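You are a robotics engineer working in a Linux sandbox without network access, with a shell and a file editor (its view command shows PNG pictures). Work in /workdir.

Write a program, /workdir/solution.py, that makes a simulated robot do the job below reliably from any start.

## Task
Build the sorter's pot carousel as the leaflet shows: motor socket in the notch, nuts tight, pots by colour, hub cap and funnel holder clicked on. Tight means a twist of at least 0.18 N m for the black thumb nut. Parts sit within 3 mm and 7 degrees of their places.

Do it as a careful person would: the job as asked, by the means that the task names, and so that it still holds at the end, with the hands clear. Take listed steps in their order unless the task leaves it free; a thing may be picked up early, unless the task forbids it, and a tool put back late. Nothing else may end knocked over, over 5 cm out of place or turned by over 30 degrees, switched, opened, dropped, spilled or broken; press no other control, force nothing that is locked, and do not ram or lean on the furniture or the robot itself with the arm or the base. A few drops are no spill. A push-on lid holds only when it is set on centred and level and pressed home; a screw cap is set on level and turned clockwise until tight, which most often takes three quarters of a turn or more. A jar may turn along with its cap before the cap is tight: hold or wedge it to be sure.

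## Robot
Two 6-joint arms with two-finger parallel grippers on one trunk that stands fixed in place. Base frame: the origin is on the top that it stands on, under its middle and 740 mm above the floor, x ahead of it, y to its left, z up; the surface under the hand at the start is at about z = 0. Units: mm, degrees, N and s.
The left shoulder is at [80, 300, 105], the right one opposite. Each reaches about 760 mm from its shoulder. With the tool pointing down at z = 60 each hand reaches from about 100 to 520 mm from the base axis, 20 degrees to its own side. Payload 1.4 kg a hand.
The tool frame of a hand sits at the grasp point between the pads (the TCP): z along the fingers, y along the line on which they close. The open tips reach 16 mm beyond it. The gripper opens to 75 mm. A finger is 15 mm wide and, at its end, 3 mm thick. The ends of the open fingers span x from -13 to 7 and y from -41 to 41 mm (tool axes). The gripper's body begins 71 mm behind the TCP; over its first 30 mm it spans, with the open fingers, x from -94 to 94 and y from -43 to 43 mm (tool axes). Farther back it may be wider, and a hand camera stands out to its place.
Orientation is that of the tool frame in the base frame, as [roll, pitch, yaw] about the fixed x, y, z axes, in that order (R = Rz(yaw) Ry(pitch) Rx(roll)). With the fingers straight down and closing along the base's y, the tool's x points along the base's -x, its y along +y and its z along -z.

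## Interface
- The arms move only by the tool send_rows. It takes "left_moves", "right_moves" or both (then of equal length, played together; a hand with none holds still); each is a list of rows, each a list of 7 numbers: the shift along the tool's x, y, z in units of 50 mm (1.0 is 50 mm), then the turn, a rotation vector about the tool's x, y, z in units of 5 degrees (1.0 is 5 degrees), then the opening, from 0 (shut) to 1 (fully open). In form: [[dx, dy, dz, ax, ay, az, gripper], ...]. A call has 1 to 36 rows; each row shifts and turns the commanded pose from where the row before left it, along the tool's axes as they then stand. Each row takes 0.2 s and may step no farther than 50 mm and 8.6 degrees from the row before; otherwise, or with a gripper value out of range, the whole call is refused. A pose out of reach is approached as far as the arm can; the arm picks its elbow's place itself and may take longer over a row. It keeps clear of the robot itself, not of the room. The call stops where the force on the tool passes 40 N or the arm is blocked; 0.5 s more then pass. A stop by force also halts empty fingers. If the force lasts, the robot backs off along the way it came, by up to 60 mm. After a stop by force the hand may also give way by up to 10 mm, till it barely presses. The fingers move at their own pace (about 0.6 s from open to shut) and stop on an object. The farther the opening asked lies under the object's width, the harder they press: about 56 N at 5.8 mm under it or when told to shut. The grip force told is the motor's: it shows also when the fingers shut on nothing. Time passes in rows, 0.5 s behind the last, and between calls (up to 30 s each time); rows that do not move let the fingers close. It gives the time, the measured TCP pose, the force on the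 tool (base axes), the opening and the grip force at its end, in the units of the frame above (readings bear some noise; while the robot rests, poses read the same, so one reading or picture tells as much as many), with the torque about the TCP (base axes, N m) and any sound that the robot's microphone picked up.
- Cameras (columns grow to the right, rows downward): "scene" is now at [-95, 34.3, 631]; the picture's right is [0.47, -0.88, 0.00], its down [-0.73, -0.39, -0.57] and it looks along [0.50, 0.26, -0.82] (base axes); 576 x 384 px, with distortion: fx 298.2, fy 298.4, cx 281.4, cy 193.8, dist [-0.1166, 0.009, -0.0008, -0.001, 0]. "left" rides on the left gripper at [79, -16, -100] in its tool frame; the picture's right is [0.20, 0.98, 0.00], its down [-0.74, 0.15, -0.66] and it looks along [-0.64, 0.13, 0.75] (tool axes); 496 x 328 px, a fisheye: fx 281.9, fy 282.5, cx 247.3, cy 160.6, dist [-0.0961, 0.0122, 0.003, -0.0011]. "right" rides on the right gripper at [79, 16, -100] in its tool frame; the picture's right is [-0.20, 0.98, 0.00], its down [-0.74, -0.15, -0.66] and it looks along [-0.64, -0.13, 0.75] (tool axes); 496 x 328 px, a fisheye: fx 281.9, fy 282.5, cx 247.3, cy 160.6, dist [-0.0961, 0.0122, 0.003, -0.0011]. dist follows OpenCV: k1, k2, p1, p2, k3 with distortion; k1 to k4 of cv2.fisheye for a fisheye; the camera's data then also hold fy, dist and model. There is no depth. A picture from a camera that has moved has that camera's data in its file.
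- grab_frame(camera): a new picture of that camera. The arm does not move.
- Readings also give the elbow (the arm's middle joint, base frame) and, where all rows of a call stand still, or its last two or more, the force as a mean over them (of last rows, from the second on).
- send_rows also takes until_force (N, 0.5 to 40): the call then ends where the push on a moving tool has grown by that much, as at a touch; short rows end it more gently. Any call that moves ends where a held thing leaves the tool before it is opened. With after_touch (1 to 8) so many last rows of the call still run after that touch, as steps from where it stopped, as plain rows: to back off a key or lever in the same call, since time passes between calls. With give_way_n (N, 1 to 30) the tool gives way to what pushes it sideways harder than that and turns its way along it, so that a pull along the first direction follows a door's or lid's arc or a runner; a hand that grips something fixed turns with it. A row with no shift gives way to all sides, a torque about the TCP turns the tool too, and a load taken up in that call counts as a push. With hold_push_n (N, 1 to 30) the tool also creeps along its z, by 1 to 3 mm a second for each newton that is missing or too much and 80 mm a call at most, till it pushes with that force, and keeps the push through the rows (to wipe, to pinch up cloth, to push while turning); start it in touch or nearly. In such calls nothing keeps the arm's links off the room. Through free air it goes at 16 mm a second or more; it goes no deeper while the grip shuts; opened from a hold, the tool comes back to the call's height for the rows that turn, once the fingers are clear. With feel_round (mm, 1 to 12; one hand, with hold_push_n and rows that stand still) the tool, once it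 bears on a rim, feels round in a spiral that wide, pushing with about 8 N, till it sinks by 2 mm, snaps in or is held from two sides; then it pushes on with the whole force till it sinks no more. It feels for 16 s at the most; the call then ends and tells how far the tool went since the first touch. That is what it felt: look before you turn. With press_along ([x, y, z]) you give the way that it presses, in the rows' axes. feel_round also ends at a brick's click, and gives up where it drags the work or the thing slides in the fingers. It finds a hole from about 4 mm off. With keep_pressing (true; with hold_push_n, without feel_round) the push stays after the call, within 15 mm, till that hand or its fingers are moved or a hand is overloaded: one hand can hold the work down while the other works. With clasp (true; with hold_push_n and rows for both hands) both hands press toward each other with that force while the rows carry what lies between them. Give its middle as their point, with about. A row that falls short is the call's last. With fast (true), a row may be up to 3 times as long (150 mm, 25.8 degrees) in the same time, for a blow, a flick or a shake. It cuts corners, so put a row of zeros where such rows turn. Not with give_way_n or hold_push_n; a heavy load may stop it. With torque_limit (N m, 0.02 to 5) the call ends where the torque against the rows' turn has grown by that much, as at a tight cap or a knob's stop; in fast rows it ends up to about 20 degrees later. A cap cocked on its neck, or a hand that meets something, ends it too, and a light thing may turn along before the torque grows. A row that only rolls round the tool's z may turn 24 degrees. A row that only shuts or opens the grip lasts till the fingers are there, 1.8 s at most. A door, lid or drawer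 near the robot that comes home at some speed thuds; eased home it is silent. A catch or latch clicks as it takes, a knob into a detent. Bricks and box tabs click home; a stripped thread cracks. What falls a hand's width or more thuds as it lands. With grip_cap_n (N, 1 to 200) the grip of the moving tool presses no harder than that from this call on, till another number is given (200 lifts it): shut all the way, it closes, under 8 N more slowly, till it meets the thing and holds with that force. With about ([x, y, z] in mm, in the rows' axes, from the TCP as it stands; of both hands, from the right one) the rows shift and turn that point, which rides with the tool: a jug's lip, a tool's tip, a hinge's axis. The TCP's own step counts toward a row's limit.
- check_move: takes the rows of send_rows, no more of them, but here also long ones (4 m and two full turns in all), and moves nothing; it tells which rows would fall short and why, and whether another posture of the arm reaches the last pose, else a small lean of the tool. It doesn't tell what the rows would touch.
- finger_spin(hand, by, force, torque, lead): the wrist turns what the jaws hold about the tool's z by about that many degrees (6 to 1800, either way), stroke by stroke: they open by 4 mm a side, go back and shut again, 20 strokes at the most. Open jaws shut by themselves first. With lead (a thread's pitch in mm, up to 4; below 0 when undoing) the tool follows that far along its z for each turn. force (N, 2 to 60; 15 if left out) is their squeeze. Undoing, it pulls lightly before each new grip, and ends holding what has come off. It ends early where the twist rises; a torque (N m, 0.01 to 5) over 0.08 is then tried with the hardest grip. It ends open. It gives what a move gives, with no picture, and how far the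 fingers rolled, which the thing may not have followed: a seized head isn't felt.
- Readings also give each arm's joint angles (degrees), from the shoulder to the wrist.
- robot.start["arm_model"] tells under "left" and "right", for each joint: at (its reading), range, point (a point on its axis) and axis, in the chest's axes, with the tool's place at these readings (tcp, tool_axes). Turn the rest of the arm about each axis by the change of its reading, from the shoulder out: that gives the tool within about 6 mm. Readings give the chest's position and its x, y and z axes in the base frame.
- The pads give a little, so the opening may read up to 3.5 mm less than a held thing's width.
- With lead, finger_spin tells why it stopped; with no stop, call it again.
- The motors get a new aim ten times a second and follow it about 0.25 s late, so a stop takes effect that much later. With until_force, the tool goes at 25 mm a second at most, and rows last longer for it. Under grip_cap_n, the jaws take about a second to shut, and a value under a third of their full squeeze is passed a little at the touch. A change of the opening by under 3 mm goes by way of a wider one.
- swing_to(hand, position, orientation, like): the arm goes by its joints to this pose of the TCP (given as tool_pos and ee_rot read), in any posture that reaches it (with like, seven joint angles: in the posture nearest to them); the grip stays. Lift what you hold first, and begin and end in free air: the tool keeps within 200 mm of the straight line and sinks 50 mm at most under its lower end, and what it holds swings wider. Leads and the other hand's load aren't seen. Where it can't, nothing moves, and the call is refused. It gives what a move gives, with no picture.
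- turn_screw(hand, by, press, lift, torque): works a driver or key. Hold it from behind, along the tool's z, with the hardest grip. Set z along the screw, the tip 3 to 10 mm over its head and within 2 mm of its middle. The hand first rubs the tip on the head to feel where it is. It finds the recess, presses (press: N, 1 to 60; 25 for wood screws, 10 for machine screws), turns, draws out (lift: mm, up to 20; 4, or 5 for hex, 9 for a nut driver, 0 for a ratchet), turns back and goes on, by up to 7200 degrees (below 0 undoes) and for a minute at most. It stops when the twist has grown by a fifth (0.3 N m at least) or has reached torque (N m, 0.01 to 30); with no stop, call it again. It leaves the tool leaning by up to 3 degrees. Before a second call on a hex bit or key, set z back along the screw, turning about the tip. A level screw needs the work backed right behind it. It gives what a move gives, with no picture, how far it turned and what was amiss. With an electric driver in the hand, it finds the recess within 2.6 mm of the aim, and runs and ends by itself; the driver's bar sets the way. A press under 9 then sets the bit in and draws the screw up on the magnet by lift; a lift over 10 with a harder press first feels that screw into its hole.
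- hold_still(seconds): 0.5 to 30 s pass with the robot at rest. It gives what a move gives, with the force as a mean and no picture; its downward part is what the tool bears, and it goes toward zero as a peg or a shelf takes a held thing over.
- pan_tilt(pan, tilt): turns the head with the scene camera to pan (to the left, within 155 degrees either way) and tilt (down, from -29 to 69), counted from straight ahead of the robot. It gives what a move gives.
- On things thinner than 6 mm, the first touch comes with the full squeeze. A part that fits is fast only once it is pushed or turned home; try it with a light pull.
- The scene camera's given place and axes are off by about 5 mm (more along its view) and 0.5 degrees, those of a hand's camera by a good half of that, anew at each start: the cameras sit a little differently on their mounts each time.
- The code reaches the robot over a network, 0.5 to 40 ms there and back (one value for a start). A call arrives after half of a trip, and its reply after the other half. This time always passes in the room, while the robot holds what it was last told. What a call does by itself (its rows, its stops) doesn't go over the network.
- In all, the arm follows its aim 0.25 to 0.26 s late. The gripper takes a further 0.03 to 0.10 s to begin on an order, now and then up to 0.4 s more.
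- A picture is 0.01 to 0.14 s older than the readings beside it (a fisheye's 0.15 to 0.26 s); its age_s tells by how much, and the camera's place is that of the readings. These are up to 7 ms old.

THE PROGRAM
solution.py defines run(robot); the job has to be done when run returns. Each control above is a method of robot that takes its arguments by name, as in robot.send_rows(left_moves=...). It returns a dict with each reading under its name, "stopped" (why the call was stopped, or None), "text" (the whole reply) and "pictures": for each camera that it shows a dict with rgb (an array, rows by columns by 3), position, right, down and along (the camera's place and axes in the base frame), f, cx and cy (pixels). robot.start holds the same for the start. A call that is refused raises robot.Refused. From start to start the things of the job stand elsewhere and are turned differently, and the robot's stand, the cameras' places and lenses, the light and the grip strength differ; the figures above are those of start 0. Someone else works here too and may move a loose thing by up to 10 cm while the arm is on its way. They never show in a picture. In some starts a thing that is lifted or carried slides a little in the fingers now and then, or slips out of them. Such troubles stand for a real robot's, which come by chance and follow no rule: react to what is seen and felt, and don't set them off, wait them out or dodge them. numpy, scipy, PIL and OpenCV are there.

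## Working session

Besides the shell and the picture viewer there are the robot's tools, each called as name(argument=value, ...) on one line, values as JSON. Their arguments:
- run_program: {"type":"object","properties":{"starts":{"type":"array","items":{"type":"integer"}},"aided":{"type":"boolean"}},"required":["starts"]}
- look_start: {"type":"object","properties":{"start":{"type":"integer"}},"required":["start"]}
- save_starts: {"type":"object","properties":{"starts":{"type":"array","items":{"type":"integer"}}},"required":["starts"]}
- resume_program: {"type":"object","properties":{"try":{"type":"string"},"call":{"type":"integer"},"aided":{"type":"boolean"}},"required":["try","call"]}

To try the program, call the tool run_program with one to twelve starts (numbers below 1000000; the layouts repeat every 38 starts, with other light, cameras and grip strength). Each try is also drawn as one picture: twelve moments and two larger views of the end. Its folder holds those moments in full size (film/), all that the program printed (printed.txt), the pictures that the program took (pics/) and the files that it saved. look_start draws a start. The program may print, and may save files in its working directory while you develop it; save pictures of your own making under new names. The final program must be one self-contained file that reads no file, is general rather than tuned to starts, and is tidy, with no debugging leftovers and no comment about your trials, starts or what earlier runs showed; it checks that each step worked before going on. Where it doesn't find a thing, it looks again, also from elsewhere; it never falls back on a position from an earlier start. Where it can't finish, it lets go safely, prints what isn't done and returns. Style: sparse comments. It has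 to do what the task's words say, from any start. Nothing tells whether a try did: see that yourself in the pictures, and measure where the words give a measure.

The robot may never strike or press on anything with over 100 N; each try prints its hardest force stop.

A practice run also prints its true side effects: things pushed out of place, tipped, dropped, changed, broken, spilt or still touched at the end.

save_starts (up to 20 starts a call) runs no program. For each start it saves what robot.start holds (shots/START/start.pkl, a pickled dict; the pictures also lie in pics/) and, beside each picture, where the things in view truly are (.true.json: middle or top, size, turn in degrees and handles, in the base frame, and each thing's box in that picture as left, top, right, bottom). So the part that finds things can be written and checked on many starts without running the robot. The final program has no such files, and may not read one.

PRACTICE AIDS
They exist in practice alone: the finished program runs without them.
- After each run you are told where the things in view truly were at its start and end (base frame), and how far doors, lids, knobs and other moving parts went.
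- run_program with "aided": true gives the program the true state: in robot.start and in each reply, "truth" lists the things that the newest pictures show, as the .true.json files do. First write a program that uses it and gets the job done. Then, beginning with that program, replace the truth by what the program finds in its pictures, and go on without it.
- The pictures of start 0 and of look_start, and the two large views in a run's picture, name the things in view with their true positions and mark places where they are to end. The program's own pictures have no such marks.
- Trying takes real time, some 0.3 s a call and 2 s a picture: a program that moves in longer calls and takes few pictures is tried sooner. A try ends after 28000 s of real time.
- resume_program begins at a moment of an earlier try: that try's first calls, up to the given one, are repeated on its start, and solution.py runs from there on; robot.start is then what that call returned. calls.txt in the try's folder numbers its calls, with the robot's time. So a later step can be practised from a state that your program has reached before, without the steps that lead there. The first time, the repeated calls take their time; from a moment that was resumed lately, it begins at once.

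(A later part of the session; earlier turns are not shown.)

```bash
cd /workdir && ls && wc -l prog/*.py dev/*.py tools/*.py && cat mk
```

```text
dev
go
mk
pics
prog
runs
shots
solution.py
src
start0
tools
view
   162 prog/10_geom.py
   238 prog/20_shapes.py
   220 prog/30_view.py
   220 prog/40_world.py
   263 prog/45_find.py
   278 prog/50_plan.py
   108 prog/60_arm.py
   192 prog/70_body.py
   367 prog/80_job.py
    18 dev/d1.py
    30 dev/e1.py
    10 dev/e2.py
    25 dev/e3.py
     9 dev/e4.py
     4 dev/full.py
    55 dev/hooks.py
    12 dev/s1.py
    21 dev/s2.py
    48 dev/s3.py
    55 dev/s4.py
    22 dev/s5.py
    38 dev/s6.py
    57 dev/util.py
    25 tools/chk.py
    60 tools/common.py
    60 tools/dfit.py
    39 tools/dims.py
     5 tools/ed.py
    29 tools/ffit.py
     9 tools/fing.py
    41 tools/kfit.py
     3 tools/lib.py
    43 tools/models.py
    16 tools/mont.py
    10 tools/o1.py
    12 tools/o2.py
    20 tools/o3.py
     8 tools/o4.py
    13 tools/o5.py
    12 tools/o6.py
    23 tools/o7.py
     8 tools/o8.py
     5 tools/o9.py
    20 tools/pnp.py
    27 tools/replay.py
    40 tools/sfm.py
    23 tools/sfm2.py
    18 tools/sfm3.py
    14 tools/showlog.py
    22 tools/surv.py
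    29 tools/t_ekf.py
    15 tools/t_hand.py
    17 tools/t_k.py
    14 tools/t_lash.py
    22 tools/t_plan.py
    23 tools/t_survey.py
    17 tools/t_why.py
    14 tools/tab.py
    17 tools/ws.py
  3225 total
#!/bin/bash
# ./mk  -> final ; ./mk NAME -> with dev hooks and dev/NAME.py
cd /workdir
if [ -z "$1" ]; then cat prog/*.py > solution.py; else (cat prog/*.py dev/util.py; for n in "$@"; do echo; cat dev/$n.py; done) > solution.py; fi
python3 -c "import ast;ast.parse(open('solution.py').read())" && wc -l solution.py
```

```bash
cd /workdir && cat prog/10_geom.py prog/20_shapes.py
```

```text
"""Builds the pot carousel: finds the parts by their shapes, then sets each one in place under the hand's camera."""
import cv2
import numpy as np
from scipy.spatial.transform import Rotation

# ---------------------------------------------------------------- geometry and kinematics (mm, degrees)

SIDE = {'left': 1.0, 'right': -1.0}
OTHER = {'left': 'right', 'right': 'left'}
LOW = np.array([-148., -88, 2, -88, 2, -118])
HIGH = np.array([173., 118, 175, 88, 178, 118])
norm = np.linalg.norm


def shift(x=0.0, y=0.0, z=0.0):
    p = np.stack(np.broadcast_arrays(x, y, z), -1)
    T = np.tile(np.eye(4), p.shape[:-1] + (1, 1))
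    T[..., :3, 3] = p
    return T


def spin(axis, angle):
    a, i, j = np.radians(angle), (axis + 1) % 3, (axis + 2) % 3
    T = np.tile(np.eye(4), np.shape(a) + (1, 1))
    T[..., i, i] = T[..., j, j] = np.cos(a)
    T[..., j, i], T[..., i, j] = np.sin(a), -np.sin(a)
    return T


def rx(angle):
    return spin(0, angle)


def ry(angle):
    return spin(1, angle)


def rz(angle):
    return spin(2, angle)


def frame(R, p=(0, 0, 0)):
    T = np.eye(4)
    T[:3, :3], T[:3, 3] = R, p
    return T


def inv(T):
    return np.linalg.inv(T)


def apply(T, P):
    return P @ np.swapaxes(T[..., :3, :3], -1, -2) + (T[..., None, :3, 3] if T.ndim > 2 else T[:3, 3])


def unit(v):
    return v / (norm(v, axis=-1, keepdims=True) + 1e-12)


def wrap(a, period=360.0):
    return (a + period / 2) % period - period / 2


def ramp(v, lo, hi):
    return np.clip((v - lo) / (hi - lo), 0, 1)


def twist(v):
    """The pose of a shift and a rotation vector."""
    return frame(Rotation.from_rotvec(v[3:], degrees=True).as_matrix(), v[:3])


def untwist(T):
    return np.r_[T[:3, 3], Rotation.from_matrix(T[:3, :3]).as_rotvec(degrees=True)]


def adjoint(T):
    A = np.kron(np.eye(2), T[:3, :3])
    A[:3, 3:] = np.radians(np.cross(T[:3, 3], T[:3, :3].T).T)
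    return A


def heading(T):
    return np.degrees(np.arctan2(T[..., 1, 0] - T[..., 0, 1], T[..., 0, 0] + T[..., 1, 1]))


def tilt(T):
    return np.degrees(np.arccos(np.clip(T[..., 2, 2], -1, 1)))


LINKS = [shift(60, 0, 64.1), shift(20, 0, 41), shift(0, 0, 264), shift(-60, 0, 245), shift(0, 0, 74.1), shift()]
TCP = shift(44, 0, 166.3)
AXES = [2, 1, 1, 1, 0, 2]


def chain(hand, q):
    """Frames of the six links and of the tool."""
    s = SIDE[hand]
    angles = (q - (0, 0, 0, 0, 90, 0)) * (-s, 1, 1, 1, -s, -s)
    frames = [shift(0, 300 * s, 0)]
    for j in range(6):
        frames.append(frames[-1] @ LINKS[j] @ spin(AXES[j], angles[..., j]))
    return frames[1:] + [frames[-1] @ TCP]


def fk(hand, q):
    return chain(hand, q)[-1]


def joint_axes(hand, q):
    """Points on the joints' axes, and their directions."""
    s, frames = SIDE[hand], chain(hand, q)[:6]
    directions = np.array([T[:3, k] for T, k in zip(frames, AXES)]) * np.c_[[-s, 1, 1, 1, -s, -s]]
    return np.array([T[:3, 3] for T in frames]), directions


def jacobian(hand, q, point):
    """Shift of a point that rides with the tool, and the tool's turn, for a degree of each joint."""
    at, direction = joint_axes(hand, q)
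    return np.c_[np.radians(np.cross(direction, point - at)), direction].T


def ik(hand, T):
    """Joint angles for tool poses; NaN where the arm is too short."""
    s = SIDE[hand]
    w = (T @ inv(TCP))[..., :3, 3] - (60, 300 * s, 105.1)
    azimuth = np.degrees(np.arctan2(w[..., 1], w[..., 0]))
    M = rz(-azimuth) @ T
    pitch = np.arctan2(M[..., 0, 2], M[..., 2, 2])
    u, v = np.hypot(w[..., 0], w[..., 1]) - 20 - 74.1 * np.sin(pitch), w[..., 2] - 74.1 * np.cos(pitch)
    fore = np.hypot(60, 245)
    c = (u * u + v * v - 264 ** 2 - fore ** 2) / (2 * 264 * fore)
    bend = np.arccos(np.where(np.abs(c) < 0.985, c, np.nan))
    q2 = np.degrees(np.arctan2(u, v) - np.arctan2(fore * np.sin(bend), 264 + fore * c))
    q3 = np.degrees(bend + np.arctan2(60, 245))
    return np.stack([-s * azimuth, q2, q3, wrap(np.degrees(pitch) - q2 - q3),
                     90 + s * np.degrees(np.arcsin(np.clip(M[..., 1, 2], -1, 1))),
                     -s * np.degrees(np.arctan2(M[..., 1, 0], M[..., 1, 1]))], -1)


def slack(q):
    """Degrees left to the nearest joint limit."""
    return np.nan_to_num(np.minimum(q - LOW, HIGH - q).min(-1), nan=-90.0)


def gravity(hand, q, load):
    """The weight's torque on each joint in N m, with a load in kg at the TCP."""
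    frames, (at, direction) = chain(hand, q), joint_axes(hand, q)
    masses = [(1, 1.47, (0, 0, 132)), (2, 0.98, (-54, 0, 121)), (3, 0.47, (0, 0, 55)), (4, 0.4, (0, 0, 0)),
              (5, 0.73, (12, 0, 70)), (6, load, (0, 0, 0))]
    torque = np.zeros(6)
    for link, mass, centre in masses:
        lever = apply(frames[link], np.array(centre)) - at
        torque[:link + 1] += (direction * np.cross(lever, (0, 0, -9.81e-3 * mass))).sum(1)[:link + 1]
    return torque


def camera_mount(hand):
    s = SIDE[hand]
    along = unit(np.array([-0.6438, 0.1297 * s, 0.7541]))
    down = unit(np.cross(along, (0.1996 * s, 0.9799, 0.0019 * s)))
    return frame(np.c_[np.cross(down, along), down, along], (78.7, -15.6 * s, -100.1))


# ---------------------------------------------------------------- shapes: skins to see, solids to keep clear of

PAINTS = ['none', 'teal', 'orange', 'red', 'yellow', 'green', 'blue', 'brass', 'black', 'dark', 'plain']


def ring(r, z, x=0.0, y=0.0, n=32):
    a, r = np.arange(n) * 2 * np.pi / n, r * (1 + 3.3 / n ** 2)
    return np.c_[x + r * np.cos(a), y + r * np.sin(a), np.full(n, float(z))]


def square(hx, hy, z, x=0.0, y=0.0, n=4):
    a = (np.arange(n) + (0.5 if n == 4 else 0)) * 2 * np.pi / n
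    m = np.maximum(np.abs(np.cos(a)), np.abs(np.sin(a)))
    return np.c_[x + hx * np.cos(a) / m, y + hy * np.sin(a) / m, np.full(n, float(z))]


def rounded(hx, hy, r, z, n=3):
    a = np.radians(np.linspace(0, 90, n))
    corner = np.c_[hx - r + r * np.cos(a), hy - r + r * np.sin(a), np.full(n, float(z))]
    return np.vstack([corner, corner[::-1] * (-1, 1, 1), corner * (-1, -1, 1), corner[::-1] * (1, -1, 1)])


def skin(loops, paint):
    """Quads between loops that run from the bottom's middle, up the outside, to the top's middle."""
    L = np.array(loops, float)
    M = np.roll(L, -1, 1)
    quads = np.stack([L[:-1], M[:-1], M[1:], L[1:]], 2)
    paint = [paint] * len(quads) if isinstance(paint, str) else paint
    return quads, np.repeat([[PAINTS.index(p)] for p in paint], L.shape[1], 1)


def lathe(profile, paint, x=0.0, y=0.0, n=32):
    return skin([ring(r, z, x, y, n) for r, z in profile], paint)


def tube(inner, outer, z0, z1, paint, x=0.0, y=0.0, n=32):
    return lathe([(inner, z0), (outer, z0), (outer, z1), (inner, z1), (inner, z0)], paint, x, y, n)


def rod(r, z0, z1, paint, x=0.0, y=0.0, n=24):
    return lathe([(0, z0), (r, z0), (r, z1), (0, z1)], paint, x, y, n)


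def block(x0, x1, y0, y1, z0, z1, paint):
    x, y, hx, hy = (x0 + x1) / 2, (y0 + y1) / 2, (x1 - x0) / 2, (y1 - y0) / 2
    return skin([square(k * hx, k * hy, z, x, y) for k, z in ((0, z0), (1, z0), (1, z1), (0, z1))], paint)


def box(x0, x1, y0, y1, z0, z1, corner=0.0):
    return [(x0 + x1) / 2, (y0 + y1) / 2, (z0 + z1) / 2, (x1 - x0) / 2, (y1 - y0) / 2, (z1 - z0) / 2, corner]


def drum(r, z0, z1, x=0.0, y=0.0):
    return box(x - r, x + r, y - r, y + r, z0, z1, r)


class Shape:
    def __init__(self, skins):
        faces, paints, ends, sides, n = [], [], [], [], 0
        for quads, paint in skins:
            k = n + np.arange(paint.size).reshape(paint.shape)
            n += paint.size
            faces.append(quads.reshape(-1, 4, 3))
            paints.append(paint.ravel())
            ends += [quads[:, :, :2].reshape(-1, 2, 3), quads[:, :, 1:3].reshape(-1, 2, 3)]
            sides += [np.c_[k.ravel(), np.roll(k, 1, 0).ravel()], np.c_[k.ravel(), np.roll(k, -1, 1).ravel()]]
        self.skins, self.faces, self.paint = skins, np.vstack(faces), np.concatenate(paints)
        self.ends, self.sides = np.vstack(ends), np.vstack(sides)
        self.normal = unit(np.cross(self.faces[:, 2] - self.faces[:, 0], self.faces[:, 3] - self.faces[:, 1]))
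        self.level = (self.faces.mean(1) * self.normal).sum(1)
        a, b = self.sides.T
        self.sharp = ((self.normal[a] * self.normal[b]).sum(1) < 0.8) | (self.paint[a] != self.paint[b])
        self.points = np.unique(self.faces.reshape(-1, 3).round(2), axis=0)
        self.middle = (self.points.min(0) + self.points.max(0)) / 2
        self.radius = norm(self.points - self.middle, axis=1).max()

    def facing(self, eye):
        return self.normal @ eye > self.level

    def cast(self, eye, rays):
        """Distance and face of the first hit along unit rays from the eye."""
        dist, face = np.full(len(rays), np.inf), np.zeros(len(rays), int)
        c = self.middle - eye
        near = np.flatnonzero(c @ c - np.maximum(rays @ c, 0) ** 2 < self.radius ** 2 if norm(c) > self.radius
                              else np.ones(len(rays)))
        if len(near):
            front = np.flatnonzero(self.facing(eye))
            V, d = self.faces[front] - eye, rays[near].astype(np.float32)
            W = np.cross(V, np.roll(V, -1, 1)).astype(np.float32)
            i, j = np.nonzero((d @ W[:, 0].T <= 0) & (d @ W[:, 1].T <= 0) & (d @ W[:, 2].T <= 0) & (d @ W[:, 3].T <= 0))
            N = self.normal[front[j]]
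            t = (self.level[front[j]] - N @ eye) / np.minimum((rays[near[i]] * N).sum(1), -1e-9)
            order = np.argsort(-t)
            dist[near[i[order]]], face[near[i[order]]] = t[order], front[j[order]]
        return dist, face


def joined(shapes):
    return Shape([(apply(T, quads), paint) for shape, T in shapes for quads, paint in shape.skins])


def finger_shape(side):
    rows = [(-72, 3, -85, 3, 27, 27), (-38.1, 6.75, -54.5, 2.75, 18, 16), (-11.15, 6.65, -29.7, 0.98, 6.95, 6),
            (3.67, 6.73, -16.2, 0.11, 4.3, 3), (15.9, 5.95, -4.74, 0.09, 2.79, 1.5)]
    L = np.array([[(f, i, z), (f, o, z), (b, ob, z), (b, i, z)] for z, f, b, i, o, ob in rows])
    L = np.array([[L[0].mean(0)] * 4, *L, [L[-1].mean(0)] * 4]) * (1, side, 1)
    return Shape([skin(L[:, ::side], 'dark')])


FINGERS = {side: finger_shape(side) for side in (-1, 1)}
PALM = Shape([block(-90, 4, -66, 66, -105, -61, 'dark')])
BRACKET = Shape([block(0, 100, -36, 36, -130, -88, 'dark'), block(-85, 0, -42, 42, -165, -105, 'dark')])
LIMBS = [Shape([skin([rounded(k * hx, k * hy, k * 14, z, 2) + (x, 0, 0)
                      for k, (z, x, hx, hy) in zip([0, *[1] * len(rows), 0], [rows[0], *rows, rows[-1]])], 'dark')]) for rows in (
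    [(-15, 0, 34, 34), (30, 15, 38, 38), (68, 20, 25, 38)], [(0, 0, 30, 34), (110, 0, 25, 26), (250, 0, 30, 34)],
    [(-36, 0, 22, 38), (0, -15, 48, 42), (50, -45, 46, 40), (110, -60, 28, 32), (270, -60, 30, 32)],
    [(-34, 0, 34, 40), (100, 0, 34, 40)], [(-34, 0, 58, 36), (45, 0, 58, 36)])]
FOOT = Shape([block(-39, 39, -103, 103, 0, 5, 'dark'), rod(36, 5, 50, 'dark', n=12)])
MAST = Shape([rod(62, 0, 40, 'dark', -20, n=12)])


class Grip:
    """The fingers close across the part's y turned by an azimuth, so far ahead of a point and so deep past it."""

    def __init__(self, point, width, depth, azimuths=range(0, 360, 15), leans=range(-24, 49, 6), ahead=0, cost=0.0):
        self.point, self.width, self.depth, self.ahead = np.array(point, float), width, depth, ahead
        self.azimuths, self.leans, self.cost = list(azimuths), list(leans), cost + (ahead / 25) ** 2

    def pose(self, azimuth, lean):
        return shift(*self.point) @ rz(azimuth) @ shift(self.ahead) @ ry(180.0 - lean) @ shift(-0.5, 0, self.depth - 16)


class Kind:
    """What a part looks like and how it is held; turns is the number of yaws that look alike, 0 if round."""

    def __init__(self, skins, solids, paint=None, grips=(), turns=1, mass=0.02, rough=False):
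        self.shape, self.solids, self.paint = Shape(skins), np.array(solids, float), paint
        self.grips, self.turns, self.mass, self.rough = grips, turns, mass, rough


def base_kind():
    skins = [block(-40, 90, -25, 25, 0, 5, 'plain'), block(-85, 135, -70, 70, 5, 20.8, 'plain'),
             block(-32, 32, -63, -49, 20.8, 21, 'plain'),
             block(-25.4, 25.4, 22, 25.4, 20.8, 34.2, 'teal'), block(95.6, 128.4, -19.5, 19.5, 20.8, 25, 'teal'),
             block(103.1, 120.9, -8.9, 8.9, 25, 171, 'plain'), block(106.1, 117.9, -5.9, 5.9, 171, 186.3, 'plain')]
    solids = [box(-85, 135, -70, 70, 0, 21), box(-26, 26, -26, 26, 21, 35), box(95, 129, -20, 20, 21, 25),
              box(103, 121, -9, 9, 21, 171), box(106, 118, -6, 6, 171, 187)]
    for s in (-1, 1):
        skins += [block(*sorted((22 * s, 25.4 * s)), -25.4, 22, 20.8, 34.2, 'teal'),
                  block(*sorted((10.2 * s, 22 * s)), -25.4, -22, 20.8, 34.2, 'teal'),
                  lathe([(0, 20.8), (6, 20.8), (6, 61), (2.8, 61), (2.8, 73.4), (0, 73.4)], 'plain', 50 * s, n=16)]
        solids += [drum(6, 21, 61, 50 * s), drum(3, 61, 74, 50 * s)]
    return Kind(skins, solids, 'teal')


def motor_kind():
    body = [rounded(21, 21, 3.2, z, 2) * (k, k, 1) for k, z in ((0, 0), (1, 0), (1, 9.1), (1, 30.6), (1, 40), (0, 40))]
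    skins = [skin(body, ['plain', 'plain', 'dark', 'plain', 'plain']), rod(10.25, 40.1, 65.9, 'brass'),
             block(-6.9, 6.9, -6.9, 6.9, 65.9, 85.9, 'brass'), rod(3.5, 85.9, 97, 'plain', n=16),
             block(-7.8, 7.8, -27.9, -21, 0, 8.7, 'plain'), block(-14.2, 14.2, -21.2, -21, 11.9, 27.9, 'plain')]
    solids = [box(-21, 21, -21, 21, 0, 40), box(-8, 8, -28, -21, 0, 9), drum(10, 40, 86), drum(3.5, 86, 97)]
    return Kind(skins, solids, 'brass', [Grip((0, 0, 56), 20.5, 9)], mass=0.3)


def plate_kind():
    skins = [skin([ring(r, 0, x, n=24), square(half, 20.9, 0, x, n=24), square(half, 20.9, 6, x, n=24),
                   ring(r, 6, x, n=24), ring(r, 0, x, n=24)], 'teal')
             for x, half, r in ((0, 38, 11.9), (-50, 12, 3.7), (50, 12, 3.7))]
    grips = [Grip((0, 0, 3), 42, depth, (0, 180), ahead=x, cost=cost)
             for depth, cost in ((5.5, 0), (1.8, 0.5), (0.2, 2)) for x in (0, -14, 14, -28, 28)]
    return Kind(skins, [box(-62, 62, -21, 21, 0, 6)], 'teal', grips, 2, 0.035)


def turntable_kind():
    hole = [square(7.1, 7.1, z, n=64) for z in (0, 22)]
    outside = [ring(r, z, n=64) for r, z in ((88.1, 0), (88.1, 4), (17, 4), (17, 22))]
    seats = [(59, 0), (0, 59), (-59, 0), (0, -59)]
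    skins = [skin([hole[0], *outside, hole[1], hole[0]], 'plain')] + [tube(21.6, 24.3, 4, 11.2, 'plain', *p) for p in seats]
    solids = [drum(88, 0, 4), drum(17, 4, 22)] + [drum(24.5, 4, 11, *p) for p in seats]
    return Kind(skins, solids, None, [Grip((0, 0, 15), 34, 7)], 4, 0.12)


def holder_kind():
    socket = skin([square(k, k, z) for k, z in ((6.2, 0), (11, 0), (11, 20), (6.2, 20), (6.2, 0))], 'teal')
    skins = [tube(21.8, 26.8, 0, 6.4, 'teal', -53), block(-29, -11, -8, 8, 0, 6.4, 'teal'), socket]
    solids = [drum(27, 0, 6.5, -53), box(-29, -11, -8, 8, 0, 6.5), box(-11, 11, -11, 11, 0, 20)]
    grips = [Grip((0, 0, 11.5), 22, 7, (0, 180)), Grip((0, 0, 14.5), 22, 5, (90, 270)),
             Grip((-53, 0, 3.2), 53.6, -0.5, [a + b for a in (0, 180) for b in range(-45, 46, 15)], cost=7)]
    return Kind(skins, solids, 'teal', grips)


def funnel_kind():
    profile = [(7, 0), (9, 0), (9, 5.8), (21, 22), (21, 31.8), (24, 31.8), (24, 46), (22, 46), (19.2, 22), (7, 5.8), (7, 0)]
    solids = [drum(10, 0, 8), drum(16, 8, 16), drum(21, 16, 32), drum(24, 32, 46)]
    grips = [Grip((0, 0, 39.5), 48, 5.5, leans=[*range(-108, -24, 12), *range(-24, 48, 6), *range(48, 120, 12)]),
             Grip((0, 0, 38), 48, 3, leans=[*range(-156, -119, 12), *range(120, 157, 12)])]
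    return Kind([lathe(profile, 'orange')], solids, 'orange', grips, 0)


def pot_kind(colour):
    return Kind([lathe([(0, 0), (19.8, 0), (22.4, 36), (20.2, 36), (0, 16)], colour)], [drum(20.5, 0, 12), drum(22, 12, 36)],
                colour, [Grip((0, 0, 29), 43, 9)], 0)


def nut_kind():
    profile = [(3.6, 0), (9.3, 0), (9.3, 4), (12.6, 4), (12.6, 14), (3.6, 14), (3.6, 0)]
    return Kind([lathe(profile, 'black', n=24)], [drum(9.5, 0, 4), drum(13, 4, 14)], 'black',
                [Grip((0, 0, 9.5), 25.5, 4.5)], 0)


def cap_kind():
    profile = [(0, 0), (8.2, 0), (8.2, 3.3), (11.8, 3.3), (11.8, 16), (0, 16)]
    return Kind([lathe(profile, 'orange')], [drum(8.5, 0, 4), drum(12, 4, 16)], 'orange', [Grip((0, 0, 10), 24, 5.5)], 0)


def tray_kind(turns, skins=(), solids=()):
    loops = [rounded(140 - k, 145 - k, 12 - k, z) for k, z in ((0, 0), (0, 10), (2.5, 10), (2.5, 4))]
    walls = [box(-140, 140, *sorted((141 * s, 145 * s)), 0, 10) for s in (-1, 1)]
    walls += [box(*sorted((136 * s, 140 * s)), -145, 145, 0, 10) for s in (-1, 1)]
    return Kind([skin([loops[0] * (0, 0, 1), *loops, loops[-1] * (0, 0, 1)], 'plain'), *skins],
                [box(-140, 140, -145, 145, 0, 4), *walls, *solids], turns=turns, rough=True)


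COLOURS = {'blue': 270, 'green': 180, 'yellow': 90, 'red': 0}
KINDS = {
    'base': base_kind(), 'motor': motor_kind(), 'plate': plate_kind(), 'turntable': turntable_kind(),
    'holder': holder_kind(), 'funnel': funnel_kind(), 'first nut': nut_kind(), 'second nut': nut_kind(),
    'cap': cap_kind(),
    **{f'{colour} pot': pot_kind(colour) for colour in COLOURS},
    'grey tray': tray_kind(2),
    'white tray': tray_kind(1, [tube(21, 24, 4, 40, 'plain', 88, -88)],
                            [drum(25, 4, 40, 88, -88), box(-38, 22, -4, 4, 4, 12), box(-38, 22, 66, 74, 4, 12)]),
    'basket': Kind([skin([rounded(170 * k, 130 * k, 25 * k, z) for k, z in ((0, 0), (0.93, 0), (1, 80), (0, 80))], 'plain')],
                   [box(-170, 170, -130, 130, 0, 80, 20), box(-140, 140, -100, 100, 80, 125, 40)], turns=2, rough=True),
    'leaflet': Kind([block(0, 2, -210, 210, 0, 297, 'plain')], [box(0, 40, -210, 210, 0, 297)], rough=True),
}
```

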